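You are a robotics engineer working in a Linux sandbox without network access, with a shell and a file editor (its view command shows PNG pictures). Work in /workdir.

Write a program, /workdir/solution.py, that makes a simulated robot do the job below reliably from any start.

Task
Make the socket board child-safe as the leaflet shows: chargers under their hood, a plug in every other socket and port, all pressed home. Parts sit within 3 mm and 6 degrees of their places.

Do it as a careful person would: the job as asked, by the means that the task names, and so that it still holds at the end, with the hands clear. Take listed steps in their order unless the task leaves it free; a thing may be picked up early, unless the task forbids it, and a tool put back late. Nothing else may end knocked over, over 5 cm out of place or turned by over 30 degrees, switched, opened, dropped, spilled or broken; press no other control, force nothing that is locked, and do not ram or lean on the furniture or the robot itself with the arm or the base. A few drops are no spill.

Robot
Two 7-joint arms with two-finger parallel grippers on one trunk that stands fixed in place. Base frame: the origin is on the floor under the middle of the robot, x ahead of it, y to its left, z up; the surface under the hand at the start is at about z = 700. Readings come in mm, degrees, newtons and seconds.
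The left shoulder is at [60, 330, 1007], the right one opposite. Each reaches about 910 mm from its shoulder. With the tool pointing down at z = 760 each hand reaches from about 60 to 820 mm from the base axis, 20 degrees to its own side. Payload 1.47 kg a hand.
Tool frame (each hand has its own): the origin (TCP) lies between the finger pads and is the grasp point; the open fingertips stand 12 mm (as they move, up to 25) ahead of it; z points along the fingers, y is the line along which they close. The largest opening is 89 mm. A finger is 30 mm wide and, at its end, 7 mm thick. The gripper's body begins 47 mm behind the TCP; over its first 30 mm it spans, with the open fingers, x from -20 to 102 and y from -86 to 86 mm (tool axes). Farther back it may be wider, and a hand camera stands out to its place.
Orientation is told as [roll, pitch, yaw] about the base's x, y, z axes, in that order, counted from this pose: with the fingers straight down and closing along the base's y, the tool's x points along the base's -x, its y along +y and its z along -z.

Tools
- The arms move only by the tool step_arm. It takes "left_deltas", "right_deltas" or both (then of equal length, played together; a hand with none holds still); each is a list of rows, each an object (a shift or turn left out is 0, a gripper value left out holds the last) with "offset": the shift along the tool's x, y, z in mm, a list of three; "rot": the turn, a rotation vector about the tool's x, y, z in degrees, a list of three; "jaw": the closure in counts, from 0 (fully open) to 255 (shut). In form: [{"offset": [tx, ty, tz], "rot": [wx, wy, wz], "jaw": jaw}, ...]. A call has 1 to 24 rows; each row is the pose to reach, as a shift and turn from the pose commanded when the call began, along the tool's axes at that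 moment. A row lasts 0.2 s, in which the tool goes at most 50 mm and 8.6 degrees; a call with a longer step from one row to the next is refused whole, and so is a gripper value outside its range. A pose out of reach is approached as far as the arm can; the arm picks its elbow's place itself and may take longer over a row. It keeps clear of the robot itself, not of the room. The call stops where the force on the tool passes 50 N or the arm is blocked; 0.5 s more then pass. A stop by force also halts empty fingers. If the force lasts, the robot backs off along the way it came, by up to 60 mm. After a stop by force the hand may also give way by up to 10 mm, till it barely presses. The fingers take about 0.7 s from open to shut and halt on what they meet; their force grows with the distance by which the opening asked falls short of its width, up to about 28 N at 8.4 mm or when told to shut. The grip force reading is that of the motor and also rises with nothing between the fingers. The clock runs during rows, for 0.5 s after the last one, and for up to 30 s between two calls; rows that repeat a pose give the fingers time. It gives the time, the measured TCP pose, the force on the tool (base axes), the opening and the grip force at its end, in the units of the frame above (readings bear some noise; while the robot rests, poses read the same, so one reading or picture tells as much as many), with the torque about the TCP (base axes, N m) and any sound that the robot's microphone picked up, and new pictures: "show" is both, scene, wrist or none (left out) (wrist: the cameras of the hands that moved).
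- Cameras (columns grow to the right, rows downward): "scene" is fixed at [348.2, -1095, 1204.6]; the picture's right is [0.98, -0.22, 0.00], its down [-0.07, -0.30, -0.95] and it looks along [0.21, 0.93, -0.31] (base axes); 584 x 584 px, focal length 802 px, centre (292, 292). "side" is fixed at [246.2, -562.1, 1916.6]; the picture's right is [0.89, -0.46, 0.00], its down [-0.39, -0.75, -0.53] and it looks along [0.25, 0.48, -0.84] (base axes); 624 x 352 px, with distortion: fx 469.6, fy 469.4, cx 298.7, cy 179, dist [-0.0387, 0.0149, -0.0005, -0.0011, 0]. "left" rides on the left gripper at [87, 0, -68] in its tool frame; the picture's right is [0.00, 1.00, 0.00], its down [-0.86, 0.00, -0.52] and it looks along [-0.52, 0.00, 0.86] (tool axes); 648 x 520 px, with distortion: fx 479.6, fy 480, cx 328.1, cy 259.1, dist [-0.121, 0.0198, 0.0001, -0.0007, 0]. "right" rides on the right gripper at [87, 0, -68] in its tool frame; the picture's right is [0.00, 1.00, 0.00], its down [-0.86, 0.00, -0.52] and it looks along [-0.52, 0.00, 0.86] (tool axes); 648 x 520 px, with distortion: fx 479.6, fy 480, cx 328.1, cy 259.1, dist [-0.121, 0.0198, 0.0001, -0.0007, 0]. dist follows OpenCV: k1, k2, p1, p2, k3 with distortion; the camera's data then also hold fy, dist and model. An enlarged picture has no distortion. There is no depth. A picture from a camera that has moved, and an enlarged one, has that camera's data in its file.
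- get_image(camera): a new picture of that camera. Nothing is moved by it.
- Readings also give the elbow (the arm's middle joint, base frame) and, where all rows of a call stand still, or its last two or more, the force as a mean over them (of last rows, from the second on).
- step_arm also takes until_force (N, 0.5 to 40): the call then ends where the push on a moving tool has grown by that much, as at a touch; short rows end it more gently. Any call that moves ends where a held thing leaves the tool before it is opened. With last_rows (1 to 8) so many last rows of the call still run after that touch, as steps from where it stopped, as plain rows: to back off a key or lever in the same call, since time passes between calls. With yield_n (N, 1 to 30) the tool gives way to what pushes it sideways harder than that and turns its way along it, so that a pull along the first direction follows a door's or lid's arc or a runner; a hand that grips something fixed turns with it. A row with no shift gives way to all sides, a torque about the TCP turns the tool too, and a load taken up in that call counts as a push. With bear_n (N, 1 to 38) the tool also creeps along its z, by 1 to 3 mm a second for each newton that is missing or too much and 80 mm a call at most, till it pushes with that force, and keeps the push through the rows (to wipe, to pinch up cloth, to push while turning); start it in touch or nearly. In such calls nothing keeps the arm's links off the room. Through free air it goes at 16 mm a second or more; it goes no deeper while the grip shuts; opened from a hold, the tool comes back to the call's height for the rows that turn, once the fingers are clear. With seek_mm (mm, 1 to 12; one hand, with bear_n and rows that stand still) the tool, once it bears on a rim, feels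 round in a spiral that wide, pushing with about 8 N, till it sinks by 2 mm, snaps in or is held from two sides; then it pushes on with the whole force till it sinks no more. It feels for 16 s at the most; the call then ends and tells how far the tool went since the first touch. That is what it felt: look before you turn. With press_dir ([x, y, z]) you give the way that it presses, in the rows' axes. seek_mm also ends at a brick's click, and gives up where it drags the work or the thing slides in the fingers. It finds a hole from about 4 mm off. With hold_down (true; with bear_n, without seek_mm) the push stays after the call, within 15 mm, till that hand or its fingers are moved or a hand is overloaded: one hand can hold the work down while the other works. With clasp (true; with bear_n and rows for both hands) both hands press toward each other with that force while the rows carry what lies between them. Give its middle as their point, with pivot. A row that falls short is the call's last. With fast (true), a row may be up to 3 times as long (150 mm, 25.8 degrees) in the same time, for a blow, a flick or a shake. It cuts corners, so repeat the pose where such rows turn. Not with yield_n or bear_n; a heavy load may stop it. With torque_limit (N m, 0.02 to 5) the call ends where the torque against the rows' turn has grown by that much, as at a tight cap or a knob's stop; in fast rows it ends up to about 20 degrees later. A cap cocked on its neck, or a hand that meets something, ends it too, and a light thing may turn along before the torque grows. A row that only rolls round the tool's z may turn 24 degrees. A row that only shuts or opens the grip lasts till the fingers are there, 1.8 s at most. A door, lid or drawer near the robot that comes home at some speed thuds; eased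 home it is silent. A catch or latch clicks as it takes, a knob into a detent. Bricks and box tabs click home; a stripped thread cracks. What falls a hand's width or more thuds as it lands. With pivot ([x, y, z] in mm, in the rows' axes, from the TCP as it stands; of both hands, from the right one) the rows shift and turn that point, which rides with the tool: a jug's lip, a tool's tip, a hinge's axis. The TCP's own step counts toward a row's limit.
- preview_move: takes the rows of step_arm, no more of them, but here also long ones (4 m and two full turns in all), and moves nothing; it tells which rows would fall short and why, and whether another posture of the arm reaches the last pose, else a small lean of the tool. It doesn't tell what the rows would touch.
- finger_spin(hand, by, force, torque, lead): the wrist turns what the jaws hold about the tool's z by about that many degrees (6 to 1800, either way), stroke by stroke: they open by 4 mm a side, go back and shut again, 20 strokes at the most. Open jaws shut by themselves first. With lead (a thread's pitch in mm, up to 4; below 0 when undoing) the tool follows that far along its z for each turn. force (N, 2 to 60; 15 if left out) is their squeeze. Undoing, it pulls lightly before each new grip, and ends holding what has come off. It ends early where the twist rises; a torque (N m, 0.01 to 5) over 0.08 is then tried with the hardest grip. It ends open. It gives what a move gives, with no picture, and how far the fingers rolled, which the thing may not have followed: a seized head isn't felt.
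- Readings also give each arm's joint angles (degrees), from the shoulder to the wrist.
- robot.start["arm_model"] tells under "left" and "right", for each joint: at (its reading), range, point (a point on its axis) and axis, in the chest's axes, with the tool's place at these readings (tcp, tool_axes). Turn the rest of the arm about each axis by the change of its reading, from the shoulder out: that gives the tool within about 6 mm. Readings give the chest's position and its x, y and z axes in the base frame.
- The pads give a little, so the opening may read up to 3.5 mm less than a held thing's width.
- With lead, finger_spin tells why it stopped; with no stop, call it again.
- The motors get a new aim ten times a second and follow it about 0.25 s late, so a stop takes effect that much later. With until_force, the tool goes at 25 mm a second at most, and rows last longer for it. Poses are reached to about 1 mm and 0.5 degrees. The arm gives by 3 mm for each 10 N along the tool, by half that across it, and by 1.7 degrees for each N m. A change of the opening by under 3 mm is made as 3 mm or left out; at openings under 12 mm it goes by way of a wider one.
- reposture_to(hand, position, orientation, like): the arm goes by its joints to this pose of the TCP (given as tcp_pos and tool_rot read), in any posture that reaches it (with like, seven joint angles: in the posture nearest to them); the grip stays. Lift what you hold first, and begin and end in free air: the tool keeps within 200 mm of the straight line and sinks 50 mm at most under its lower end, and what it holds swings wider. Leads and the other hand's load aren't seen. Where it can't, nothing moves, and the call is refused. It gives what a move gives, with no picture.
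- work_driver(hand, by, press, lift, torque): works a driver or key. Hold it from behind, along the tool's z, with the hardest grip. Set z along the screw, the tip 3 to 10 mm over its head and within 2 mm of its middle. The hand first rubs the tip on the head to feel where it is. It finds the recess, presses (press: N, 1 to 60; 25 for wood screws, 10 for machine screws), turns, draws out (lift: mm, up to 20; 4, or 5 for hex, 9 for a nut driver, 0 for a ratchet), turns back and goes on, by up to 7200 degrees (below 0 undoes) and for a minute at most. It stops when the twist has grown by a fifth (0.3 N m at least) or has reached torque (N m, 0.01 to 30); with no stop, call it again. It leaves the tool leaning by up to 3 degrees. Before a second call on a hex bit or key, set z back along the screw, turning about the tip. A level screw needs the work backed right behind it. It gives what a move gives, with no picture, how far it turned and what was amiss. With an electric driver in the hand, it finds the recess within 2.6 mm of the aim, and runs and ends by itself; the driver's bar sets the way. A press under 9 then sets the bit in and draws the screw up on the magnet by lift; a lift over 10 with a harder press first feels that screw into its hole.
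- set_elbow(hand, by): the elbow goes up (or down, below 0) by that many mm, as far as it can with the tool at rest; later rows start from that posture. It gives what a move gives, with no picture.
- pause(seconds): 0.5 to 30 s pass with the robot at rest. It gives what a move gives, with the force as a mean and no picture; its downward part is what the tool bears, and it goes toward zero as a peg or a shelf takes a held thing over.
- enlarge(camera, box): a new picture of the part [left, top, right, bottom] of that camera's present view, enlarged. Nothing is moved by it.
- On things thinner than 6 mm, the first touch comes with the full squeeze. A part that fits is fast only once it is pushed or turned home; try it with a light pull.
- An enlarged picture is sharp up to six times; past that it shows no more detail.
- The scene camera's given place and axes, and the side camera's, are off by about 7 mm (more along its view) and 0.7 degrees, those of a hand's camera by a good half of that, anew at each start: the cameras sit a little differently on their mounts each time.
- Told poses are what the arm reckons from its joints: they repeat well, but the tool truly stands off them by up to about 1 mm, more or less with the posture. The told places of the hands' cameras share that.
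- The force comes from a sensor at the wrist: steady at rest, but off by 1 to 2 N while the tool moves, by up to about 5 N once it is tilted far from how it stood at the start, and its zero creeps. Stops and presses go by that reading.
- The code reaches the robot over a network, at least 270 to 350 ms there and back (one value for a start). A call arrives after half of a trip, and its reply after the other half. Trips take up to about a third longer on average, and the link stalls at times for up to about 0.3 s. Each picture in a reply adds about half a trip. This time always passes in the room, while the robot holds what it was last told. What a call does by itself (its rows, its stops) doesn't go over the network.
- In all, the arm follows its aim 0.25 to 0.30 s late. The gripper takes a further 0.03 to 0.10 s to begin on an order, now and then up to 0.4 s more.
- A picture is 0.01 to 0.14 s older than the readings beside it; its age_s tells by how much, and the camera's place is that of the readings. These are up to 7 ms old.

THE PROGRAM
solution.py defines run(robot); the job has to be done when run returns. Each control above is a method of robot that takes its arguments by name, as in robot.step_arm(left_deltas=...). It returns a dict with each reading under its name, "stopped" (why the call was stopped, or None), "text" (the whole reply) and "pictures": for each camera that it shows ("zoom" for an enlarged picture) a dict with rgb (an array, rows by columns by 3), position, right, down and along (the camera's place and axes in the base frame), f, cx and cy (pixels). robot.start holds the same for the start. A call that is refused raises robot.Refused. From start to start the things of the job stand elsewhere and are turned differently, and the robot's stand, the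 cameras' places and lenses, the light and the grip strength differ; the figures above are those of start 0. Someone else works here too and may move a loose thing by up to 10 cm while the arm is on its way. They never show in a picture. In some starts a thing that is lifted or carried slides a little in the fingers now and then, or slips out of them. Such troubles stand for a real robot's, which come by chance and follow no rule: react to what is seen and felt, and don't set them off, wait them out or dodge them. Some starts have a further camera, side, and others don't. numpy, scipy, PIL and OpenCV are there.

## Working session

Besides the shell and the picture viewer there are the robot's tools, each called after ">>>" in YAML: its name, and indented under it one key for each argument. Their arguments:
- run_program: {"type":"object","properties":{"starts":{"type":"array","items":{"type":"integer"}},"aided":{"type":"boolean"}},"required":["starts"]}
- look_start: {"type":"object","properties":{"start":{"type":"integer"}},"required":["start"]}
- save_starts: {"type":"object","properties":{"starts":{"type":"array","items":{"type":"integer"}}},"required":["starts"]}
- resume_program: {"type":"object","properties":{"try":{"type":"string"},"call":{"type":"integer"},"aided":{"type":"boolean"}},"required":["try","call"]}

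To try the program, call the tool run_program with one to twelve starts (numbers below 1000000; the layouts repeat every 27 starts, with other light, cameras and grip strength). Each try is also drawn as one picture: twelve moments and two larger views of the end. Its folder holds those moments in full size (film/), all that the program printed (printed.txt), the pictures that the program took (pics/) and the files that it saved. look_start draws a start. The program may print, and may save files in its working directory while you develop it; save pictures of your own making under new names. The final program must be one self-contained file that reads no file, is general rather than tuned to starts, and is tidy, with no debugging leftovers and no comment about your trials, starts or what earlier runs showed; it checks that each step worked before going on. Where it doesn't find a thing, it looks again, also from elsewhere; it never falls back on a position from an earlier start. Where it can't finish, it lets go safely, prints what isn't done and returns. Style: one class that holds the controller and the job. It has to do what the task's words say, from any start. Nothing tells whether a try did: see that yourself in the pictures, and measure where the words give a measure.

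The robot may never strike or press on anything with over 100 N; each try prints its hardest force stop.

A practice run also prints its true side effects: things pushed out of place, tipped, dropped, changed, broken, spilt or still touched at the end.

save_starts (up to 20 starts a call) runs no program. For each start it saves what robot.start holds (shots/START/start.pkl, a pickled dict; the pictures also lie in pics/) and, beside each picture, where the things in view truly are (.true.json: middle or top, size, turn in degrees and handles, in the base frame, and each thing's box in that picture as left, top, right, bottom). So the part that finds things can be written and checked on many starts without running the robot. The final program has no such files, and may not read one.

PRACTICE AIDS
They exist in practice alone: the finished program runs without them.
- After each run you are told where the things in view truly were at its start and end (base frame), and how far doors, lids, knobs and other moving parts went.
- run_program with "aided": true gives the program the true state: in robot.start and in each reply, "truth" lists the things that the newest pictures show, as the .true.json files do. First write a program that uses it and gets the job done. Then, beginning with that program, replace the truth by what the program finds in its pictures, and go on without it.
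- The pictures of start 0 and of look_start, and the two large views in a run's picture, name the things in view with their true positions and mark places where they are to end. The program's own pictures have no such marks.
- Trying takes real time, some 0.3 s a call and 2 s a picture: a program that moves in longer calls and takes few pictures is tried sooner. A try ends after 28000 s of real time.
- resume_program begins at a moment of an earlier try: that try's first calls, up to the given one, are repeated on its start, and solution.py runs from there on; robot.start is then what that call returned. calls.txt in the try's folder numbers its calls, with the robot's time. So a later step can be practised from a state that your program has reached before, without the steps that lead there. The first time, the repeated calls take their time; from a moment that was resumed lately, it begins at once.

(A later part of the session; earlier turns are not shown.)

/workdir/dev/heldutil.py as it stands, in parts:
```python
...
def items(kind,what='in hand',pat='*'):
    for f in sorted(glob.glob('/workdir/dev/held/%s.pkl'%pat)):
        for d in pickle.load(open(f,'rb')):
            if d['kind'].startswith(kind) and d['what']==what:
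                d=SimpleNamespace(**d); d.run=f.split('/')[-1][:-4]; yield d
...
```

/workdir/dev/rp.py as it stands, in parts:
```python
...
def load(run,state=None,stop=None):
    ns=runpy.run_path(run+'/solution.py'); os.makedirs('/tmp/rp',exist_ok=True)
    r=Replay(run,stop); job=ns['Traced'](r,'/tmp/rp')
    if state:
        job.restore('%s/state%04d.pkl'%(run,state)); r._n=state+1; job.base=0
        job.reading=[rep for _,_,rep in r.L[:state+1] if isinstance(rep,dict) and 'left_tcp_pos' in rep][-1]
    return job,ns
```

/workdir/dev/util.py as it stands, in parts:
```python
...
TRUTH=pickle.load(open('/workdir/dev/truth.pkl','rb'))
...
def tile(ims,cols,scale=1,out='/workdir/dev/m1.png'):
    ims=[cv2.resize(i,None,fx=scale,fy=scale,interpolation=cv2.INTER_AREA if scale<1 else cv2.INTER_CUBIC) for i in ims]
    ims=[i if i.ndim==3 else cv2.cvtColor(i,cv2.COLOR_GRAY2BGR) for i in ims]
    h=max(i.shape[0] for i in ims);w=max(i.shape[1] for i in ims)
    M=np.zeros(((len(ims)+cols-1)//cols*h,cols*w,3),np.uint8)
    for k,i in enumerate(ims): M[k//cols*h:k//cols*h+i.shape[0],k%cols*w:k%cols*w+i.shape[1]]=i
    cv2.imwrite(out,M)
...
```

```bash
cd /workdir && cat src/c_vision.py
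```

```text
# ---------------------------------------------------------------- pictures

def told_frame(picture):
    """The camera's pose as the robot reckons it; its axes are right, down and along."""
    axes = np.column_stack([picture["right"], picture["down"], picture["along"]])
    return pose(picture["position"], Rotation.from_matrix(axes).as_matrix())


def view_of(picture, hand, told_mount, gap):
    """A picture freed of distortion, with the pose and the opening of the hand that took it."""
    rgb = picture["rgb"]
    inside = np.ones(rgb.shape[:2], np.uint8)
    lens = np.array([[picture["f"], 0, picture["cx"]], [0, picture.get("fy", picture["f"]), picture["cy"]], [0, 0, 1]])
    ideal = lens.copy()
    ideal[1, 1] = picture["f"]
    if "dist" in picture:
        ideal[:2, 2] += 20
        size = (rgb.shape[1] + 40, rgb.shape[0] + 40)
        maps = cv2.initUndistortRectifyMap(lens, np.array(picture["dist"]), None, ideal, size, cv2.CV_32FC1)
        rgb = cv2.remap(rgb, *maps, cv2.INTER_CUBIC, borderMode=cv2.BORDER_REPLICATE)
        inside = cv2.remap(inside, *maps, cv2.INTER_NEAREST)
    return SimpleNamespace(rgb=rgb.astype(np.float32), inside=inside, f=picture["f"], centre=ideal[:2, 2],
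                           hand=hand, gap=gap, told_tool=told_frame(picture) @ inverse(told_mount))


def develop(view, mount, bias, white):
    """Gives a view its true camera pose, its colour measures and the mask of what the fingers leave clear."""
    view.tool = shifted(view.told_tool, bias)
    view.camera = view.tool @ mount
    smooth = np.log(cv2.GaussianBlur(view.rgb, (0, 0), 1.0) / np.float32(white) + 4)
    view.red, view.blue = smooth[..., 0] - smooth[..., 1], smooth[..., 2] - smooth[..., 1]
    view.light, view.pale = smooth.mean(2) - np.percentile(smooth[::4, ::4], 70), smooth.min(2)
    view.grey = np.log(cv2.GaussianBlur(view.rgb.mean(2), (0, 0), 0.6) + 4)
    view.clear = view.inside.copy()
    for low, high in finger_boxes(view.gap):
        margin = np.sign(high - low) * 0.9
        paint(view.clear, view, apply(view.tool, box_corners(low - margin, high + margin)), 0)
    return view


def project(view, points):
    """Pixels of points in the base frame."""
    local = (points - view.camera[:3, 3]) @ view.camera[:3, :3]
    return view.f * local[..., :2] / np.maximum(local[..., 2:], 1.0) + view.centre


def grain(view, points):
    """The width of a pixel at these points."""
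    return np.maximum((points - view.camera[:3, 3]) @ view.camera[:3, 2], 1.0) / view.f


def rays(view, pixels):
    """Directions in the base frame through these pixels, scaled to unit depth."""
    flat = (pixels - view.centre) / view.f
    return np.concatenate([flat, np.ones_like(flat[..., :1])], -1) @ view.camera[:3, :3].T


def on_level(view, pixels, z):
    """Where the rays through these pixels meet a level plane."""
    direction = rays(view, pixels)
    return view.camera[:3, 3] + direction * (z - view.camera[2, 3]) / np.minimum(direction[..., 2:], -0.05)


def sample(image, pixels, outside=0.0):
    """An image's values at pixels given as a list or as a table."""
    table = np.float32(pixels if pixels.ndim == 3 else pixels[None])
    if not table.size:
        return np.zeros(pixels.shape[:-1], image.dtype)
    values = cv2.remap(image, table, None, cv2.INTER_LINEAR, borderValue=outside)
    return values if pixels.ndim == 3 else values[0]


def fill_hull(canvas, pixels, value):
    hull = cv2.convexHull(np.int32(np.round(np.clip(pixels, -2e4, 2e4) * 8)))
    cv2.fillConvexPoly(canvas, hull, value, shift=3)


def paint(canvas, view, points, value):
    """Fills the outline of a convex thing."""
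    fill_hull(canvas, project(view, points), value)


def paint_pieces(canvas, view, pieces, frame, value):
    for piece in pieces:
        paint(canvas, view, apply(frame, piece.points), value)


# ---------------------------------------------------------------- fitting shapes to edges

def match_edges(view, image, frame, points, normals, shade, reach, contrast, clear, backups=()):
    """Finds the edge or line near each model point, across the given direction in the picture.

    shade is 0 where the image falls outward, else the sign of a thin line; a step either way in the backup images
    counts as a weak fall. Each find is a plane through the camera.
    """
    if not len(points):
        return SimpleNamespace(view=view, points=points, planes=points, tried=0, shade=shade, sigma=np.zeros(0))
    placed = apply(frame, points)
    pixels, width = project(view, placed), grain(view, placed)
    stride = max(1.0, 0.3 / np.median(width)) if shade.any() else 1.0
    count = int(max(2.0, reach / np.median(width) / stride)) + 3
    steps = np.arange(-count, count + 1)
    across = pixels[:, None] + (stride * steps)[:, None] * normals[:, None]
    along = stride * (normals[:, ::-1] * [1, -1])[:, None]

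    def filtered(image):
        profile = np.mean([sample(image, across + shift * along) for shift in (-1.5, 0, 1.5)], axis=0)
        line = profile[:, 2:-2] - (profile[:, :-4] + profile[:, 4:]) / 2
        fall = (profile[:, :-4] + profile[:, 1:-3] - profile[:, 3:-1] - profile[:, 4:]) / 2
        return np.where(shade[:, None] == 0, fall, shade[:, None] * line - 0.25 * abs(profile[:, :-4] - profile[:, 4:]))

    response = filtered(image)
    if backups:
        step = np.linalg.norm([filtered(backup) for backup in backups], axis=0)
        response = np.maximum(response, 1.6 * contrast * np.tanh(step / 0.16))
    usable = cv2.erode(sample(clear, across), np.ones((1, 5)))[:, 2:-2] > 0
    peaks = usable & (response >= maximum_filter1d(response, 3, axis=1))
    strength = np.tanh(response / 1.2) if backups else response
    best = 1 + np.argmax((strength * peaks * np.exp(-0.7 * (steps[2:-2] / count) ** 2))[:, 1:-1], axis=1)
    before, top, after = (response[np.arange(len(best)), best + i] for i in (-1, 0, 1))
    offset = stride * (steps[2:-2][best] + np.clip(0.5 * (after - before) / np.maximum(2 * top - before - after, 1e-6),
                                                   -0.5, 0.5))
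    tried = usable[:, count - 2]
    found = tried & peaks[np.arange(len(best)), best] & (top > contrast)
    edge = (pixels + offset[:, None] * normals)[found]
    planes = unit(np.cross(rays(view, edge), rays(view, edge + along[found, 0])))
    return SimpleNamespace(view=view, points=points[found], planes=planes @ view.camera[:3, :3], tried=tried.sum(),
                           shade=shade[found], sigma=0.08 + 0.3 * width[found])


def misfit(match, frame, camera):
    """How far each model point lies from the plane of its edge."""
    return np.sum(apply(inverse(camera) @ frame, match.points) * match.planes, axis=1)


def agreement(matches, frame):
    """The share of the sought edge points that lie where this pose puts them, and their number."""
    close = sum((abs(misfit(match, frame, match.view.camera)) < 2.5 * match.sigma).sum() for match in matches)
    return close / max(sum(match.tried for match in matches), 1), close


def nudge(vector):
    return pose(vector[:3], turn(vector[3:]))


def settle(frame, matches, reach, expected, basis, spread):
    """The pose that best fits the edges; spread is how far it may stray from the expected one in basis' axes."""
    points = np.vstack([match.points for match in matches])
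    planes = np.vstack([match.planes @ match.view.camera[:3, :3].T for match in matches]) @ basis[:3, :3]
    sigma = np.concatenate([match.sigma for match in matches])
    to_basis = inverse(basis)
    for tolerance in (reach, reach / 2, reach / 4):
        error = np.concatenate([misfit(match, frame, match.view.camera) for match in matches])
        slopes = np.hstack([planes, np.radians(np.cross(apply(to_basis @ frame, points), planes))])
        tolerance = np.maximum(tolerance, 1.5 * sigma)
        weight = 0.25 / (tolerance * (1 + (error / tolerance) ** 2)) ** 2
        stray = to_basis @ frame @ inverse(expected) @ basis
        stray = np.concatenate([stray[:3, 3], rotvec_of(stray[:3, :3])])
        stiffness = 1 / np.square(spread)
        step = np.linalg.solve(slopes.T @ (weight[:, None] * slopes) + np.diag(stiffness),
                               -slopes.T @ (weight * error) - stiffness * stray)
        frame = basis @ nudge(step) @ to_basis @ frame
    return pose(frame[:3, 3], Rotation.from_matrix(frame[:3, :3]).as_matrix())


def picture_normals(view, frame, points, normals):
    """Outward directions in the picture of level model edges."""
    ahead = project(view, apply(frame, points + np.cross(UP, normals))) - project(view, apply(frame, points))
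    return unit(ahead[:, ::-1] * [-1, 1])


# ---------------------------------------------------------------- the board

def from_above(view, image, level, cell=CELL):
    """An image laid onto a level plane, on the grid of the map."""
    ticks = np.stack(np.meshgrid(*(np.arange(0, span, cell) for span in MAP_SIZE)), -1) + MAP_CORNER
    return sample(image, project(view, np.dstack([ticks, np.full(ticks.shape[:2], level)])))


def best_match(view, level, images, patterns, yaws):
    """The level pose at which patterns, each a list of (outline, value), best match images of the view."""
    cell, half, best = 4.0, 60, (-np.inf,)
    images = [from_above(view, np.float32(image * view.clear), level, cell) for image in images]
    for yaw in yaws:
        score = 0.0
        for image, pattern in zip(images, patterns):
            template = np.zeros((2 * half + 1, 2 * half + 1), np.float32)
            for outline, value in pattern:
                fill_hull(template, (outline @ about(2, yaw).T)[:, :2] / cell + half, value)
            score = score + cv2.matchTemplate(image, template, cv2.TM_CCORR)
        _, top, _, place = cv2.minMaxLoc(score)
        best = max(best, (top, yaw, place))
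    return pose([*((np.array(best[2]) + half) * cell + MAP_CORNER), level], about(2, best[1])), best[0] * cell ** 2


def guess_board(view, level):
    """The board's rough pose, from its white strips on a dark base and its blue pad."""
    first, second, pad, _, base = (piece.points for piece in BOARD_PIECES[:5])
    pale = np.clip(view.pale - np.percentile(view.pale[view.clear > 0], 93) + 0.6, -0.5, 0.5)
    blue = np.clip(view.blue - view.red - 0.3, -0.3, 0.5)
    patterns = [[(base, -0.85), (first, 1), (second, 1), (pad, -0.3)], [(pad, 1)]]
    return best_match(view, level, [pale, blue], patterns, range(0, 360, 3))[0]


def match_board(view, frame, reach, clear):
    """Matches the rims of the strips and, once near, the printed outlines."""
    lines = BOARD_LINES
    eye = apply(inverse(frame), view.camera[None, :3, 3])
    turned_away = np.sum((eye - lines.points) * lines.normals, axis=1) < 0
    chosen = np.where(lines.shade == 0, turned_away, reach < 5)
    points, shade = lines.points[chosen], lines.shade[chosen]
    normals = picture_normals(view, frame, points, lines.normals[chosen])
    match = match_edges(view, view.grey, frame, points, normals, shade, reach, np.where(shade == 0, 0.25, 0.02), clear)
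    match.sigma[match.shade == 0] += 0.2
    return match


def match_plugs(plugs, frame, reach):
    """Matches the outlines of seated plugs, each given as (kind, seat, view of its colour), as rough board edges."""
    matches = []
    for kind, seat, patch in plugs:
        match = match_outline(bare_body(kind), frame @ seat, patch, reach)
        match.points, match.sigma = apply(seat, match.points), match.sigma + 0.4
        matches.append(match)
    return matches


def fit_board(view, start, spread, clear, plugs, reaches):
    """The board's pose in one view, with the share and the number of the edges that agree, and the printed ones."""
    frame = start
    for reach in reaches:
        matches = [match_board(view, frame, reach, clear)] + match_plugs(plugs, frame, max(reach, 1.2))
        frame = settle(frame, matches, reach, start, start, spread)
    share, count = agreement(matches, frame)
    return SimpleNamespace(frame=frame, share=share, count=count, lines=matches[0],
                           tried=sum(match.tried for match in matches))


def calibrate(matches, board, mount):
    """The camera's true mount and the board's pose from views of several sides, and how well the worst view agrees."""
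    def errors(change):
        frame, camera = board @ nudge(change[:6]), mount @ nudge(change[6:])
        return [misfit(match, frame, match.view.tool @ camera) / (match.sigma + 0.2) for match in matches]

    change = least_squares(lambda change: np.concatenate(errors(change) + [change[6:] / [3, 3, 3, 0.3, 0.3, 0.3]]),
                           np.zeros(12), loss="soft_l1").x
    return mount @ nudge(change[6:]), board @ nudge(change[:6]), min(np.mean(abs(view) < 4) for view in errors(change))


def white_of(view, board):
    """The colour that the camera gives to the white strips."""
    pixels = project(view, apply(board, lattice(np.arange(-60, 150, 3), [-67, -21, 20, 68], [0])))
    colours = sample(view.rgb, pixels)[sample(view.clear, pixels) > 0]
    white = np.median(colours, axis=0)
    return white / white.mean()


# ---------------------------------------------------------------- loose parts

def likeness(view, kind):
    """How surely each pixel has the colour of this kind: over 1 is sure, under -1 surely not."""
    red, blue, light = view.red, view.blue, view.light
    if kind.name == THREE_PIN.name:
        return (red + np.minimum(blue, 0) - 0.19) / 0.12
    if kind.name == TWO_PIN.name:
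        return (-red - 1.3 * abs(blue + 0.12) - 0.12) / 0.18
    if kind.name == PORT_PLUG.name:
        return (-blue - 2 * np.maximum(red - 0.26, 0) + 0.15 * np.clip(light, -1, 0) - 0.62) / 0.14
    if kind.name == CHARGER.name:
        tint = np.minimum(blue - red + 0.2, blue + 0.6 * red + 0.15)
        return np.minimum(tint / 0.13, (-light - 0.3 - 1.5 * np.maximum(blue - red - 0.35, 0)) / 0.2)
    return (blue - red - 0.22) / 0.35


def blobs(view, kind, clear, level):
    """Rough middles of what may be parts of this kind, each with how well it is seen."""
    mask = cv2.morphologyEx(np.uint8(likeness(view, kind) > 0) & clear, cv2.MORPH_OPEN, np.ones((3, 3)))
    count, labels, stats, centres = cv2.connectedComponentsWithStats(mask)
    found = []
    for label in range(1, count):
        width = grain(view, on_level(view, centres[label], level))
        share = stats[label, cv2.CC_STAT_AREA] * width ** 2 / kind.shadow
        if not 0.3 < share < 3.5:
            continue
        blob = np.uint8(labels == label)
        whole = not (cv2.dilate(blob, np.ones((5, 5))) > clear).any()
        pixels = np.float32(np.argwhere(blob)[:, ::-1])
        stop = (cv2.TERM_CRITERIA_MAX_ITER, 20, 0)
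        for centre in cv2.kmeans(pixels, max(1, int(share + 0.3)), None, stop, 2, cv2.KMEANS_PP_CENTERS)[2]:
            place = on_level(view, centre, level)
            found.append((whole - angle_between(view.camera[:3, 3] - place, UP) / 90, place))
    return found


def patch_of(view, kind, clear, middle, width, glare=False):
    """A view cut down to the surroundings of one part, with pixels of this width.

    With glare, any edge may stand for the outline where a glossy face does not show the part's colour.
    """
    half = int((1.25 * kind.radius + 14) / width)
    scale = grain(view, middle) / width
    shift = half - scale * project(view, middle)

    def cut(image):
        if scale < 0.7:
            image = cv2.GaussianBlur(image, (0, 0), 0.4 / scale)
        return cv2.warpAffine(image, np.column_stack([np.eye(2) * scale, shift]), (2 * half + 1, 2 * half + 1))

    limit = 3.0 if kind.name == HOOD.name else 1.0
    like = cut(np.float32(np.clip(likeness(view, kind), -limit, limit)))
    clear, light = np.uint8(cut(np.float32(clear)) > 0.9), cut(view.light)
    return SimpleNamespace(f=view.f * scale, centre=view.centre * scale + shift, camera=view.camera, tool=view.tool,
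                           edges=-light / 0.3 if kind.name == CHARGER.name else like, evidence=np.clip(like, -1, 1) * clear,
                           light=light, backups=(light, cut(view.blue - view.red)) if glare else (), clear=clear,
                           width=width, blur=max(scale, 1.0))


def tinted(view, kind, clear):
    """A whole view as a patch that shows the edges of one kind's colour."""
    return SimpleNamespace(**{**vars(view), "edges": np.float32(np.clip(likeness(view, kind), -1, 1)), "clear": clear,
                              "blur": 1.5, "backups": ()})


def silhouette(kind, frame, patch, pieces=None):
    canvas = np.zeros(patch.clear.shape, np.uint8)
    paint_pieces(canvas, patch, kind.coloured if pieces is None else pieces, frame, 1)
    return canvas


def match_outline(kind, frame, patch, reach, pins=()):
    """Matches the outline of a part, or only that of its bare pins, against the edges of its colour."""
    points, normals = [], []
    for piece in pins or kind.coloured:
        pixels = project(patch, apply(frame, piece.points))
        ring = cv2.convexHull(np.float32(pixels), returnPoints=False)[:, 0]
        ring = np.append(ring, ring[0])
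        sides = np.diff(pixels[ring], axis=0)
        run = np.append(0, np.cumsum(np.linalg.norm(sides, axis=1)))
        stops = np.arange(0, run[-1], 4.0)
        points.append(np.column_stack([np.interp(stops, run, values) for values in piece.points[ring].T]))
        normals.append(unit(sides[np.searchsorted(run, stops, "right") - 1, ::-1] * [1, -1]))
    points, normals = np.vstack(points), np.vstack(normals)
    beyond = project(patch, apply(frame, points))[:, None] + normals[:, None] * np.array([[2.5], [5.0]])
    outer = ~sample(silhouette(kind, frame, patch, [*kind.coloured, *pins]), beyond).any(1)
    return match_edges(patch, patch.edges, frame, points[outer], normals[outer], np.zeros(outer.sum()), reach,
                       0.55 / patch.blur ** 0.5, patch.clear, patch.backups)


def match_outlet(kind, frame, patches, reach):
    """Matches the light line round a charger's outlet in the patches that look onto it."""
    matches = []
    for patch in patches if kind.outlet else ():
        points, normals = kind.outlet
        if angle_between(patch.camera[:3, 3] - apply(frame, points)[0], frame[:3, 2]) < 72:
            matches.append(match_edges(patch, patch.light, frame, points, picture_normals(patch, frame, points, normals),
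                                       np.ones(len(points)), reach, 0.05, patch.clear))
            matches[-1].sigma += 0.08
    return matches


def fit_part(kind, frame, patches, spread, basis=None, reaches=(4, 2.5, 1.5, 0.8, 0.4)):
    """The part's pose that best fits its outlines, and the share of them that agrees."""
    expected = frame
    basis = pose(middle_of(kind, frame)) if basis is None else basis
    for reach in reaches:
        matches = [match_outline(kind, frame, patch, reach) for patch in patches]
        matches += match_outlet(kind, frame, patches, min(reach, 2))
        frame = settle(frame, matches, reach, expected, basis, spread)
    return frame, agreement(matches, frame)[0]


def contrast_of(kind, frame, patches):
    """How well the part's colour fills its outline and stops there, from -1 to 1."""
    values = []
    for patch in patches:
        inside = silhouette(kind, frame, patch)
        size = 2 * int(max(3 / patch.width, 4)) + 1
        ring = cv2.dilate(inside, np.ones((size, size))) > cv2.dilate(inside, np.ones((3, 3)))
        inside, ring = (inside & patch.clear) > 0, ring & (patch.clear > 0)
        if inside.any() and ring.any():
            values.append((patch.evidence[inside].mean() - patch.evidence[ring].mean()) / 2)
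    return np.mean(values) if values else 0.0


def merit(kind, frame, patch):
    """How well a pose explains the part's colour, its shading and its mark, as an area."""
    eye = apply(inverse(frame), patch.camera[None, :3, 3])
    faces = np.zeros(patch.clear.shape, np.uint8)
    layers = sorted(kind.coloured, key=lambda piece: piece.frame[2, 3] * np.sign(eye[0, 2]))
    for number, piece in enumerate(layers):
        corners = box_corners(-piece.half, piece.half)
        for axis, side in enumerate(apply(inverse(piece.frame), eye)[0]):
            if abs(side) > piece.half[axis]:
                face = corners[corners[:, axis] * side > 0]
                paint(faces, patch, apply(frame @ piece.frame, face), 2 + 3 * number + axis)
        if kind.mark is not None and piece is kind.pieces[1] and eye[0, 2] > 0:
            paint(faces, patch, apply(frame, kind.mark), 1)
    whole = silhouette(kind, frame, patch) > 0
    body = silhouette(kind, frame, patch, [piece for piece in kind.coloured if not piece.pin]) > 0
    hidden_pin = -0.3 if frame[2, 2] > 0.7 else -1.0
    gain = np.where(body, patch.evidence, np.maximum(patch.evidence, hidden_pin))[whole].sum()
    gain -= 3 * patch.evidence[faces == 1].sum()
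    lit = whole & (patch.evidence > 0.5) & (faces > 1)
    if lit.sum() > 20:
        labels, light = faces[lit], patch.light[lit] - patch.light[lit].mean()
        explained = np.sum(np.bincount(labels, light) ** 2 / np.maximum(np.bincount(labels), 1))
        gain += 0.15 * lit.sum() * explained / (np.sum(light ** 2) + 1e-3 * lit.sum())
    details = match_outlet(kind, frame, [patch], 0.5)
    if kind.outlet and frame[2, 2] < 0.7:
        details.append(match_outline(kind, frame, patch, 0.8, kind.pieces[1:]))
        details[-1].sigma += 0.2
    return gain * patch.width ** 2 + sum(400 * (agreement([match], frame)[0] - 0.4) for match in details
                                         if match.tried > 12)


def meeting_point(origins, directions, guess):
    """The point nearest to some rays; along a single ray, the one nearest to the guess."""
    across = np.eye(3) - directions[:, :, None] * directions[:, None, :]
    return np.linalg.solve(across.sum(0) + 1e-3 * np.eye(3), np.einsum("nij,nj->i", across, origins) + 1e-3 * guess)


def candidates(kind, patches, guess):
    """Resting poses at all yaws, each shifted to where it covers most of the colour; the best come first."""
    origins = np.array([patch.camera[:3, 3] for patch in patches])
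    margin = int(13 / patches[0].width)
    found = []
    for way, yaw in itertools.product(kind.ways, range(0, 360, 15)):
        frame = placed(kind, about(2, yaw) @ way.rotation, guess)
        gain, directions = 0.0, []
        for patch in patches:
            template = np.float32(silhouette(kind, frame, patch)[margin:-margin, margin:-margin])
            _, top, _, place = cv2.minMaxLoc(cv2.matchTemplate(patch.evidence, template, cv2.TM_CCORR))
            gain += top
            directions.append(unit(rays(patch, project(patch, guess) + place - margin)))
        found.append((gain, placed(kind, frame[:3, :3], meeting_point(origins, np.array(directions), guess))))
    return [frame for _, frame in sorted(found, key=lambda entry: -entry[0])]


def reconcile(kind, frame, patches):
    """Shifts the patches' cameras, within the arm's error, so that all see the part's middle at one point."""
    middles = np.array([middle_of(kind, fit_part(kind, frame, [patch], [2, 2, 2, 4, 4, 4])[0]) for patch in patches])
    origins = np.array([patch.camera[:3, 3] for patch in patches])
    directions = unit(middles - origins)
    common = meeting_point(origins, directions, middle_of(kind, frame))
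    for patch, miss, direction in zip(patches, common - origins, directions):
        patch.camera = shifted(patch.camera, np.clip(miss - (miss @ direction) * direction, -1.5, 1.5))


def locate(kind, views, clears, guess, floor):
    """The pose of a loose part over this floor, near a guess of its middle, with the share of its outline that agrees."""
    def sunk(frame):
        return max(floor - 3 - apply(frame, kind.points)[:, 2].min(), 0)

    def best_of(frames):
        fits = [fit_part(kind, frame, fine, [8, 8, 8, 6, 6, 15]) for frame in frames]
        return max(fits, key=lambda fit: sum(merit(kind, fit[0], patch) - 40 * sunk(fit[0]) for patch in fine))

    coarse = [patch_of(view, kind, clear, guess, kind.radius / 24) for view, clear in zip(views, clears)]
    starts = []
    for frame in sorted(candidates(kind, coarse, guess), key=lambda frame: sunk(frame) > 4):
        if len(starts) < 10 and all(turn_between(kind, frame, other) > 24 for other in starts):
            starts.append(frame)
    middle = middle_of(kind, starts[0])
    fine = [patch_of(view, kind, clear, middle, kind.radius / 110, kind is CHARGER) for view, clear in zip(views, clears)]
    best = best_of(starts)[0]
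    reconcile(kind, best, fine)
    hub, turns = kind.pieces[0].frame, [about(2, yaw) for yaw in (0, 90, 180, 270)] + [about(0, 180)]
    if kind in (PORT_PLUG, CHARGER):
        turns = [about(axis, angle) @ about(2, yaw) for yaw in (0, 90)
                 for axis, angle in ((0, 0), (0, 90), (0, 180), (0, 270), (1, 90), (1, 270))]
    frame, share = best_of([best @ hub @ pose(rotation=rotation) @ inverse(hub) for rotation in turns])
    return frame, min(share, contrast_of(kind, frame, fine) + 0.2)


def follow(kind, frames, view, clear, spread, basis=None):
    """The pose of a part near a known one or near some less likely ones, with the share of its edges that agrees."""
    patch = patch_of(view, kind, clear, middle_of(kind, frames[0]), kind.radius / 170, glare=True)
    best, top = (frames[0], 0.0), 0.0
    for start in frames:
        for reaches in ((1.5, 1.2, 0.9, 0.6, 0.4, 0.3), (4, 2.5, 1.5, 1.2, 0.9, 0.6, 0.4, 0.3)):
            frame, share = fit_part(kind, start, [patch], spread, basis, reaches)
            share = min(share, contrast_of(kind, frame, [patch]) + 0.4)
            outlet = [match for match in match_outlet(kind, frame, [patch], 0.5) if match.tried > 12]
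            share = (share + agreement(outlet, frame)[0]) / 2 if outlet else share
            score = share - 0.007 * apart(frame, frames[0])[1]
            if score > top + 0.02:
                best, top = (frame, share), score
        if best[1] > 0.8:
            break
    return best
```

```bash
cd /workdir; ls runs; ls runs/024_start40 runs/024_start37; cat dev/hook_trace.py dev/hook_log.py dev/hook_drop.py
```

```text
003_start0
004_start0
005_start0
006_start0
007_start0
008_start0
009_start7
010_start11
010_start3
011_start10
011_start11
011_start12
011_start3
012_start11
013_start11
014_start11
015_start11
016_start11
017_start11
018_start11
019_start0
019_start3
019_start7
020_start3
021_start0
021_start3
021_start7
022_start28
022_start29
022_start31
022_start32
022_start33
022_start35
023_start29
024_start36
024_start37
024_start39
024_start40
024_start41
024_start42
runs/024_start37:
calls.txt
film
film.png
log.pkl
pics
printed.txt
solution.py
state0051.pkl
state0085.pkl
state0121.pkl
state0156.pkl
state0191.pkl
state0202.pkl
state0261.pkl
state0289.pkl
state0296.pkl
state0306.pkl
state0316.pkl
state0326.pkl
state0336.pkl
state0346.pkl
state0356.pkl
trace.txt
v0058_inspect0.jpg
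v0058_inspect1.jpg
v0061_beforethegrasp0.jpg
v0065_inhand0.jpg
v0070_inhand0.jpg
v0073_inhand0.jpg
v0085_seated0.jpg
v0091_inspect0.jpg
v0091_inspect1.jpg
v0094_beforethegrasp0.jpg
v0098_inhand0.jpg
v0102_inhand0.jpg
v0105_inhand0.jpg
v0108_inhand0.jpg
v0121_seated0.jpg
v0129_inspect0.jpg
v0129_inspect1.jpg
v0132_beforethegrasp0.jpg
v0136_inhand0.jpg
v0140_inhand0.jpg
v0143_inhand0.jpg
v0156_seated0.jpg
v0164_inspect0.jpg
v0164_inspect1.jpg
v0167_beforethegrasp0.jpg
v0171_inhand0.jpg
v0175_inhand0.jpg
v0178_inhand0.jpg
v0191_seated0.jpg
v0199_inspect0.jpg
v0199_inspect1.jpg
v0202_beforethegrasp0.jpg
v0208_inspect0.jpg
v0208_inspect1.jpg
v0211_beforethegrasp0.jpg
v0215_inhand0.jpg
v0219_inhand0.jpg
v0230_inspect0.jpg
v0230_inspect1.jpg
v0234_beforethegrasp0.jpg
v0238_inhand0.jpg
v0242_inhand0.jpg
v0245_inhand0.jpg
v0261_seated0.jpg
v0270_inspect0.jpg
v0270_inspect1.jpg
v0270_inspect2.jpg
v0296_inspect0.jpg
v0296_inspect1.jpg
v0306_inspect0.jpg
v0306_inspect1.jpg
v0306_inspect2.jpg
v0316_inspect0.jpg
v0316_inspect1.jpg
v0316_inspect2.jpg
v0326_inspect0.jpg
v0326_inspect1.jpg
v0326_inspect2.jpg
v0336_inspect0.jpg
v0336_inspect1.jpg
v0336_inspect2.jpg
v0346_inspect0.jpg
v0346_inspect1.jpg
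v0346_inspect2.jpg
v0356_inspect0.jpg
v0356_inspect1.jpg
v0356_inspect2.jpg
v0366_inspect0.jpg
v0366_inspect1.jpg
v0366_inspect2.jpg

runs/024_start40:
calls.txt
film
film.png
log.pkl
pics
printed.txt
solution.py
state0053.pkl
state0086.pkl
state0122.pkl
state0160.pkl
state0202.pkl
state0256.pkl
state0291.pkl
state0323.pkl
state0353.pkl
state0384.pkl
state0415.pkl
state0445.pkl
state0477.pkl
state0513.pkl
state0547.pkl
state0585.pkl
state0623.pkl
state0663.pkl
state0673.pkl
state0684.pkl
state0695.pkl
state0706.pkl
state0717.pkl
state0728.pkl
state0739.pkl
state0750.pkl
trace.txt
v0060_inspect0.jpg
v0060_inspect1.jpg
v0063_beforethegrasp0.jpg
v0067_inhand0.jpg
v0071_inhand0.jpg
v0074_inhand0.jpg
v0086_seated0.jpg
v0092_inspect0.jpg
v0092_inspect1.jpg
v0096_beforethegrasp0.jpg
v0100_inhand0.jpg
v0104_inhand0.jpg
v0107_inhand0.jpg
v0110_inhand0.jpg
v0122_seated0.jpg
v0129_inspect0.jpg
v0129_inspect1.jpg
v0132_beforethegrasp0.jpg
v0136_inhand0.jpg
v0140_inhand0.jpg
v0143_inhand0.jpg
v0160_seated0.jpg
v0168_inspect0.jpg
v0168_inspect1.jpg
v0173_beforethegrasp0.jpg
v0177_inhand0.jpg
v0183_inhand0.jpg
v0186_inhand0.jpg
v0202_seated0.jpg
v0208_inspect0.jpg
v0208_inspect1.jpg
v0211_beforethegrasp0.jpg
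v0215_inhand0.jpg
v0218_inhand0.jpg
v0229_inspect0.jpg
v0229_inspect1.jpg
v0234_beforethegrasp0.jpg
v0238_inhand0.jpg
v0242_inhand0.jpg
v0245_inhand0.jpg
v0256_seated0.jpg
v0263_inspect0.jpg
v0263_inspect1.jpg
v0266_beforethegrasp0.jpg
v0270_inhand0.jpg
v0275_inhand0.jpg
v0278_inhand0.jpg
v0291_seated0.jpg
v0298_inspect0.jpg
v0298_inspect1.jpg
v0301_beforethegrasp0.jpg
v0305_inhand0.jpg
v0309_inhand0.jpg
v0312_inhand0.jpg
v0323_seated0.jpg
v0329_inspect0.jpg
v0329_inspect1.jpg
v0332_beforethegrasp0.jpg
v0336_inhand0.jpg
v0340_inhand0.jpg
v0343_inhand0.jpg
v0353_seated0.jpg
v0359_inspect0.jpg
v0359_inspect1.jpg
v0362_beforethegrasp0.jpg
v0366_inhand0.jpg
v0370_inhand0.jpg
v0373_inhand0.jpg
v0384_seated0.jpg
v0390_inspect0.jpg
v0390_inspect1.jpg
v0393_beforethegrasp0.jpg
v0397_inhand0.jpg
v0401_inhand0.jpg
v0404_inhand0.jpg
v0415_seated0.jpg
v0421_inspect0.jpg
v0421_inspect1.jpg
v0424_beforethegrasp0.jpg
v0428_inhand0.jpg
v0432_inhand0.jpg
v0435_inhand0.jpg
v0445_seated0.jpg
v0451_inspect0.jpg
v0451_inspect1.jpg
v0454_beforethegrasp0.jpg
v0458_inhand0.jpg
v0464_inhand0.jpg
v0467_inhand0.jpg
v0477_seated0.jpg
v0485_inspect0.jpg
v0485_inspect1.jpg
v0488_beforethegrasp0.jpg
v0492_inhand0.jpg
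v0498_inhand0.jpg
v0501_inhand0.jpg
v0513_seated0.jpg
v0520_inspect0.jpg
v0520_inspect1.jpg
v0523_beforethegrasp0.jpg
v0527_inhand0.jpg
v0531_inhand0.jpg
v0534_inhand0.jpg
v0547_seated0.jpg
v0553_inspect0.jpg
v0553_inspect1.jpg
v0556_beforethegrasp0.jpg
v0560_inhand0.jpg
v0564_inhand0.jpg
v0567_inhand0.jpg
v0570_inhand0.jpg
v0585_seated0.jpg
v0591_inspect0.jpg
v0591_inspect1.jpg
v0594_beforethegrasp0.jpg
v0598_inhand0.jpg
v0633_inspect0.jpg
v0633_inspect1.jpg
v0633_inspect2.jpg
v0638_beforethegrasp0.jpg
v0642_inhand0.jpg
v0646_inhand0.jpg
v0649_inhand0.jpg
v0663_seated0.jpg
v0673_inspect0.jpg
v0673_inspect1.jpg
v0684_inspect0.jpg
v0684_inspect1.jpg
v0684_inspect2.jpg
v0695_inspect0.jpg
v0695_inspect1.jpg
v0695_inspect2.jpg
v0706_inspect0.jpg
v0706_inspect1.jpg
v0706_inspect2.jpg
v0717_inspect0.jpg
v0717_inspect1.jpg
v0717_inspect2.jpg
v0728_inspect0.jpg
v0728_inspect1.jpg
v0728_inspect2.jpg
v0739_inspect0.jpg
v0739_inspect1.jpg
v0739_inspect2.jpg
v0750_inspect0.jpg
v0750_inspect1.jpg
v0750_inspect2.jpg
v0761_inspect0.jpg
v0761_inspect1.jpg
v0761_inspect2.jpg
RESUME = None


class Traced(SocketBoardJob):
    """Prints and draws what the job measures."""
    def __init__(self, robot, out='.'):
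        self.base = 0; self.robot = robot; self.reading = robot.start
        if not RESUME: super().__init__(robot)
        else: self.restore(RESUME)
        self.out = out; self.trace = open(out + '/trace.txt', 'w'); self.count = 0
    def say(self, *a):
        self.trace.write('[%d %.0f] ' % (self.robot._n - 1, self.reading['time_s']) + ' '.join(str(x) for x in a) + '\n'); self.trace.flush()
    def note(self, what, *a):
        f = lambda x: np.round(x, 1).tolist() if isinstance(x, (float, np.ndarray, np.floating)) else x
        if what == 'plan':
            c = a[0]
            if c is None: return self.say('plan None')
            return self.say('plan', c.hand, 'w', c.width, 'skew', c.skew, 'seat', 'R' if c.rough else c.seat, 'cost %.1f' % c.cost, 'pitch %.0f' % angle_between(c.grasp[:3, 2], -UP),
                            'end', f(c.end[:3, 3]), 'tilt %.0f' % angle_between(c.end[:3, 2], UP), 'tooltilt %.0f' % angle_between((c.end @ c.grasp)[:3, 2], -UP))
        if len(a) >= 4 and hasattr(a[0], 'pieces'):
            kind, frame, share, views = a[:4]
            extra = [np.round(x, 2).tolist() for x in a[4:]]
            if what == 'in hand':
                d = inverse(views[0].tool) @ frame @ inverse(self.held.frame)
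                extra = ['moved', f(apply(d, self.held.contact[None])[0] - self.held.contact), f(rotvec_of(d[:3, :3]))]
            self.say(what, kind.name, f(middle_of(kind, frame)), 'tilt %.0f yaw %.0f' % (angle_between(frame[:3, 2], UP), np.degrees(np.arctan2(frame[1, 0], frame[0, 0]))), 'share %.2f' % share, *extra)
            for k, v in enumerate(views):
                im = np.clip(v.rgb[:, :, ::-1], 0, 255).astype(np.uint8).copy()
                for p in kind.pieces:
                    cv2.polylines(im, [cv2.convexHull(np.int32(np.clip(project(v, apply(frame, p.points)), -9999, 9999) * 8))], True, (0, 255, 0), 1, cv2.LINE_AA, 3)
                if kind.mark is not None: cv2.polylines(im, [np.int32(project(v, apply(frame, kind.mark)) * 8)], True, (255, 255, 0), 1, cv2.LINE_AA, 3)
                for p in project(v, apply(self.board, BOARD_LINES.points)):
                    if abs(p).max() < 5000: cv2.circle(im, (int(p[0] * 8), int(p[1] * 8)), 10, (0, 0, 255), -1, cv2.LINE_AA, 3)
                cv2.putText(im, '%d %s %.2f' % (self.robot._n - 1, what, share), (4, 22), 0, 0.8, (0, 255, 255), 2, cv2.LINE_AA)
                cv2.imwrite('%s/v%04d_%s%d.jpg' % (self.out, self.robot._n - 1, what.replace(' ', ''), k), im)
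            return
        self.say(what, *[f(x) for x in a])
    def track_board(self, view, *a, **k):
        before = self.board; m = super().track_board(view, *a, **k)
        if m is None: self.say('board lost')
        else:
            d = inverse(before) @ self.board
            self.say('board %.2f %d/%d' % (m.share, m.count, len(m.lines.points)), np.round(d[:3, 3], 2).tolist(), np.round(rotvec_of(d[:3, :3]), 2).tolist())
        return m
    def list_parts(self, views):
        super().list_parts(views); self.say('listed', [(i.kind.name[:5], np.round(middle_of(i.kind, i.frame)).astype(int).tolist()) for i in self.loose])
    def play(self, hand, poses, gap=None, **o):
        ok = super().play(hand, poses, gap, **o)
        if not ok: self.say('STOP', self.reading['stopped'], self.force(hand))
        if self.reading.get('heard'): self.say('HEARD', self.reading['heard'])
        return ok
    def deliver(self, item):
        state = {k: v for k, v in vars(self).items() if k not in ('robot', 'trace', 'loose', 'out', 'reading', 'base', 'skip', 'fails', 'troubles') and not callable(v)}
        state['at_kind'] = item.kind.name; state['attempt'] = None; state['setbacks'] = [{**vars(i), 'kind': i.kind.name} for i in self.setbacks]
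        state['loose'] = [{**vars(i), 'kind': i.kind.name} for i in self.loose]
        import gzip
        with gzip.open('%s/state%04d.pkl' % (self.out, self.robot._n - 1 + self.base), 'wb', 1) as f: pickle.dump(state, f)
        self.say('=== deliver', item.kind.name, np.round(middle_of(item.kind, item.frame)))
        super().deliver(item)
    def restore(self, path):
        import gzip
        state = pickle.load(gzip.open(path)); kinds = {k.name: k for k in LEAFLET_ORDER}
        state['loose'] = [SimpleNamespace(**{**i, 'kind': kinds[i['kind']]}) for i in state['loose']]
        state['setbacks'] = [SimpleNamespace(**{**i, 'kind': kinds[i['kind']]}) for i in state.get('setbacks', [])]; self.astray = False; self.attempt = None
        vars(self).update(state); self.troubles = (RuntimeError, ValueError, cv2.error, self.robot.Refused); self.base = int(path[-8:-4])
        self.first_survey = lambda: None; self.skip = 2
    skip = 0; fails = 0; at_kind = None
    def fill(self, kind):
        if self.at_kind in (None, kind.name): self.at_kind = None; super().fill(kind)
    def straighten(self, hand):
        if self.skip: self.skip -= 1; return
        before = self.joints(hand); super().straighten(hand); self.say('straighten', hand, np.round(before))
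    def follow_route(self, hand, poses, gap):
        r = super().follow_route(hand, poses, gap)
        if not r: self.say('NO ROUTE', np.round(self.joints(hand)), np.round(posture(self.arms[hand], poses[-1]).joints))
        return r
    def recover(self):
        import sys, traceback; self.say('SETBACK', sys.exc_info()[1]); self.fails += 1
        if sys.exc_info()[0] is not RuntimeError: print(traceback.format_exc())
        if self.fails >= MOST_FAILS: raise SystemExit_('too many setbacks')
        super().recover()


MOST_FAILS = 10
class SystemExit_(Exception): pass


def run(robot):
    job = Traced(Logged(robot))
    try: job.work()
    except SystemExit_: print('aborted')
    finally: print('time', job.reading['time_s'], 'calls', job.robot._n)
import pickle, time as _time


class Logged:
    """Records every call and reply; pictures go to PNG files."""
    def __init__(self, robot):
        self._r = robot; self.Refused = robot.Refused; self.start = robot.start
        self._f = open('log.pkl', 'wb'); self._n = 0
        self._put('start', {}, robot.start)
    def _put(self, name, kw, reply):
        if isinstance(reply, dict):
            reply = dict(reply)
            reply['pictures'] = {k: {**p, 'rgb': cv2.imencode('.png', p['rgb'], [cv2.IMWRITE_PNG_COMPRESSION, 1])[1]} for k, p in reply.get('pictures', {}).items()}
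        pickle.dump((name, kw, reply), self._f); self._f.flush(); self._n += 1
    def __getattr__(self, name):
        def call(**kw):
            try:
                reply = getattr(self._r, name)(**kw)
            except self.Refused as e:
                self._put(name, kw, 'REFUSED ' + str(e)); raise
            self._put(name, kw, reply)
            return reply
        return call
DROPS = {'two-pin plug': 3, 'port plug': 4, 'charger': 3, 'hood': 1, 'three-pin plug': 6}
SEED = 1
MOST_FAILS = 22


class Dropping(Traced):
    """Lets each part fall once, somewhere near the board."""
    def come_over_seat(self):
        kind, hand = self.held.kind, self.held.hand
        key = (kind.name, len(self.seated[kind.name])); done = globals().setdefault('DONE', set())
        if key not in done and key[1] < DROPS[kind.name]:
            done.add(key); rng = np.random.default_rng([SEED, len(done)])
            number, seat = self.choose_seat(); end = self.over_seat(seat, 60); goal = posture(self.arms[hand], end)
            route = self.route(hand, end, goal)
            near = np.flatnonzero(np.linalg.norm((route[:, :3, 3] - end[:3, 3])[:, :2], axis=1) < 130)
            i = rng.choice(near); self.play(hand, route[:i + 1]); self.say('FORCED DROP', np.round(self.tool(hand)[:3, 3]))
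            self.set_gap(hand, self.gap(hand) + 12); self.set_gap(hand, 0); self.check_grip()
        return super().come_over_seat()


def run(robot):
    job = Dropping(Logged(robot))
    try: job.work()
    except SystemExit_: print('aborted')
    finally: print('time', job.reading['time_s'], 'calls', job.robot._n)
```

```bash
cd /workdir/dev && python - <<'E'
import cv2
a=cv2.imread('../runs/024_start40/v0684_inspect0.jpg'); b=cv2.imread('../runs/024_start40/v0684_inspect1.jpg'); c=cv2.imread('../runs/024_start37/v0306_inspect0.jpg'); d=cv2.imread('../runs/024_start37/v0306_inspect1.jpg')
from util import *
tile([a,b,c,d],2,0.7)
E
ls ../runs/024_start40/film ../shots | head -60; grep -n "listed" ../runs/024_start40/trace.txt | head -3
```

```text
../runs/024_start40/film:
00_0s.png
01_41s.png
02_77s.png
03_140s.png
04_202s.png
05_286s.png
06_404s.png
07_559s.png
08_729s.png
09_897s.png
10_1051s.png
11_1223s.png

../shots:
0
1
10
11
12
13
14
15
16
17
18
19
2
20
21
22
23
24
25
26
27
3
4
5
6
7
8
9
16:[53 87] listed [('three', [731, 86, 739]), ('three', [748, 327, 737]), ('three', [825, 293, 738]), ('three', [615, 71, 738]), ('three', [562, 396, 723]), ('three', [769, 158, 735]), ('two-p', [660, -345, 743]), ('two-p', [605, -345, 742]), ('two-p', [550, -345, 745]), ('port ', [633, -421, 745]), ('port ', [541, -421, 746]), ('port ', [587, -421, 747]), ('port ', [679, -421, 745]), ('hood', [827, -412, 744]), ('charg', [664, 305, 758]), ('charg', [599, 305, 758]), ('charg', [536, 303, 760])]
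399:[623 978] listed [('hood', [826, -412, 744]), ('charg', [662, 302, 755])]
```

View /workdir/dev/m1.png

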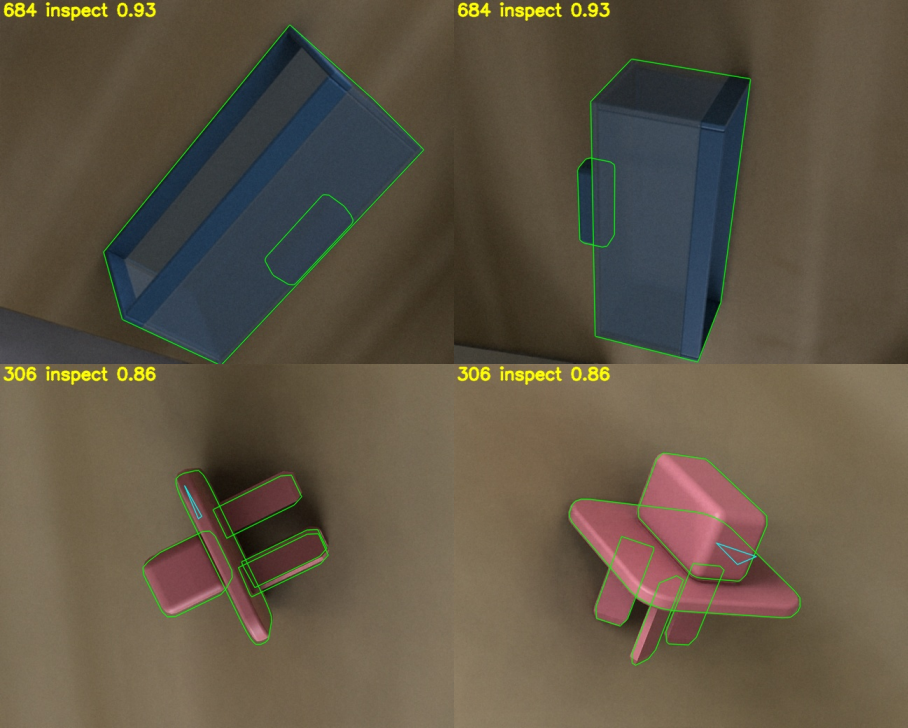

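```bash
cd /workdir/dev && ls ../shots/13 ../shots/13/pics ../shots/14/pics; python - <<'E'
from util import *
for s in range(27):
    S=pickle.load(open('../shots/%d/start.pkl'%s,'rb'))
    out=[]
    for cam,p in S['pictures'].items():
        if cam not in ('side','scene'): continue
        out.append(cam)
    T=TRUTH[s]
    far=[(t['name'][:8],np.round(t['centre']).astype(int).tolist()) for t in T if t['centre'][0]>790 and ('plug' in t['name'] or 'charger' in t['name'])]
    print(s,out,far)
E
```

```text
../shots/13:
pics
start.pkl

../shots/13/pics:
000_left.json
000_left.png
000_left.true.json
000_right.json
000_right.png
000_right.true.json
000_scene.json
000_scene.png
000_scene.true.json
000_side.json
000_side.png
000_side.true.json

../shots/14/pics:
000_left.json
000_left.png
000_left.true.json
000_right.json
000_right.png
000_right.true.json
000_scene.json
000_scene.png
000_scene.true.json
000_side.json
000_side.png
000_side.true.json
0 ['scene', 'side'] [('three-pi', [917, 287, 732])]
1 ['scene', 'side'] [('three-pi', [829, 417, 732])]
2 ['scene', 'side'] [('three-pi', [800, 266, 732]), ('three-pi', [868, 331, 731]), ('three-pi', [804, 459, 732])]
3 ['scene', 'side'] [('three-pi', [864, 255, 732]), ('three-pi', [840, 420, 732]), ('three-pi', [886, 181, 732])]
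4 ['scene', 'side'] [('three-pi', [804, 384, 732]), ('three-pi', [849, 96, 732]), ('three-pi', [846, 290, 733])]
5 ['scene', 'side'] [('three-pi', [832, 116, 732]), ('three-pi', [847, 322, 732])]
6 ['scene', 'side'] [('three-pi', [846, 311, 732]), ('three-pi', [839, 174, 732])]
7 ['scene', 'side'] [('three-pi', [813, 228, 732]), ('three-pi', [852, 399, 733]), ('three-pi', [912, 388, 732])]
8 ['scene', 'side'] [('three-pi', [880, 272, 732])]
9 ['scene', 'side'] [('three-pi', [879, 484, 732]), ('three-pi', [798, 488, 732])]
10 ['scene', 'side'] [('three-pi', [884, 181, 732]), ('three-pi', [816, 55, 732]), ('three-pi', [853, 265, 732])]
11 ['scene', 'side'] [('three-pi', [872, 307, 732]), ('three-pi', [826, 422, 732])]
12 ['scene', 'side'] [('three-pi', [796, 350, 732]), ('three-pi', [858, 306, 732])]
13 ['scene', 'side'] [('three-pi', [825, 294, 732])]
14 ['scene', 'side'] [('three-pi', [852, 255, 732]), ('three-pi', [805, 328, 732])]
15 ['scene', 'side'] [('three-pi', [916, 193, 732]), ('three-pi', [800, 329, 732])]
16 ['scene', 'side'] [('three-pi', [836, 361, 732]), ('three-pi', [916, 278, 732])]
17 ['scene', 'side'] [('three-pi', [880, 307, 732]), ('three-pi', [833, 183, 732])]
18 ['scene', 'side'] [('three-pi', [793, 356, 732]), ('three-pi', [902, 266, 732])]
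19 ['scene', 'side'] [('three-pi', [818, 485, 716]), ('three-pi', [856, 138, 732]), ('three-pi', [829, 205, 732])]
20 ['scene', 'side'] [('three-pi', [851, 390, 732]), ('three-pi', [809, 250, 731])]
21 ['scene', 'side'] [('three-pi', [835, 292, 732])]
22 ['scene', 'side'] [('three-pi', [839, 256, 731])]
23 ['scene', 'side'] [('three-pi', [844, 111, 732]), ('three-pi', [905, 241, 732]), ('three-pi', [807, 363, 732])]
24 ['scene', 'side'] [('three-pi', [815, 422, 732]), ('three-pi', [902, 338, 732]), ('three-pi', [831, 203, 732])]
25 ['scene', 'side'] [('three-pi', [798, 273, 732])]
26 ['scene', 'side'] [('three-pi', [806, 97, 732]), ('three-pi', [846, 263, 732]), ('three-pi', [882, 193, 732])]
```

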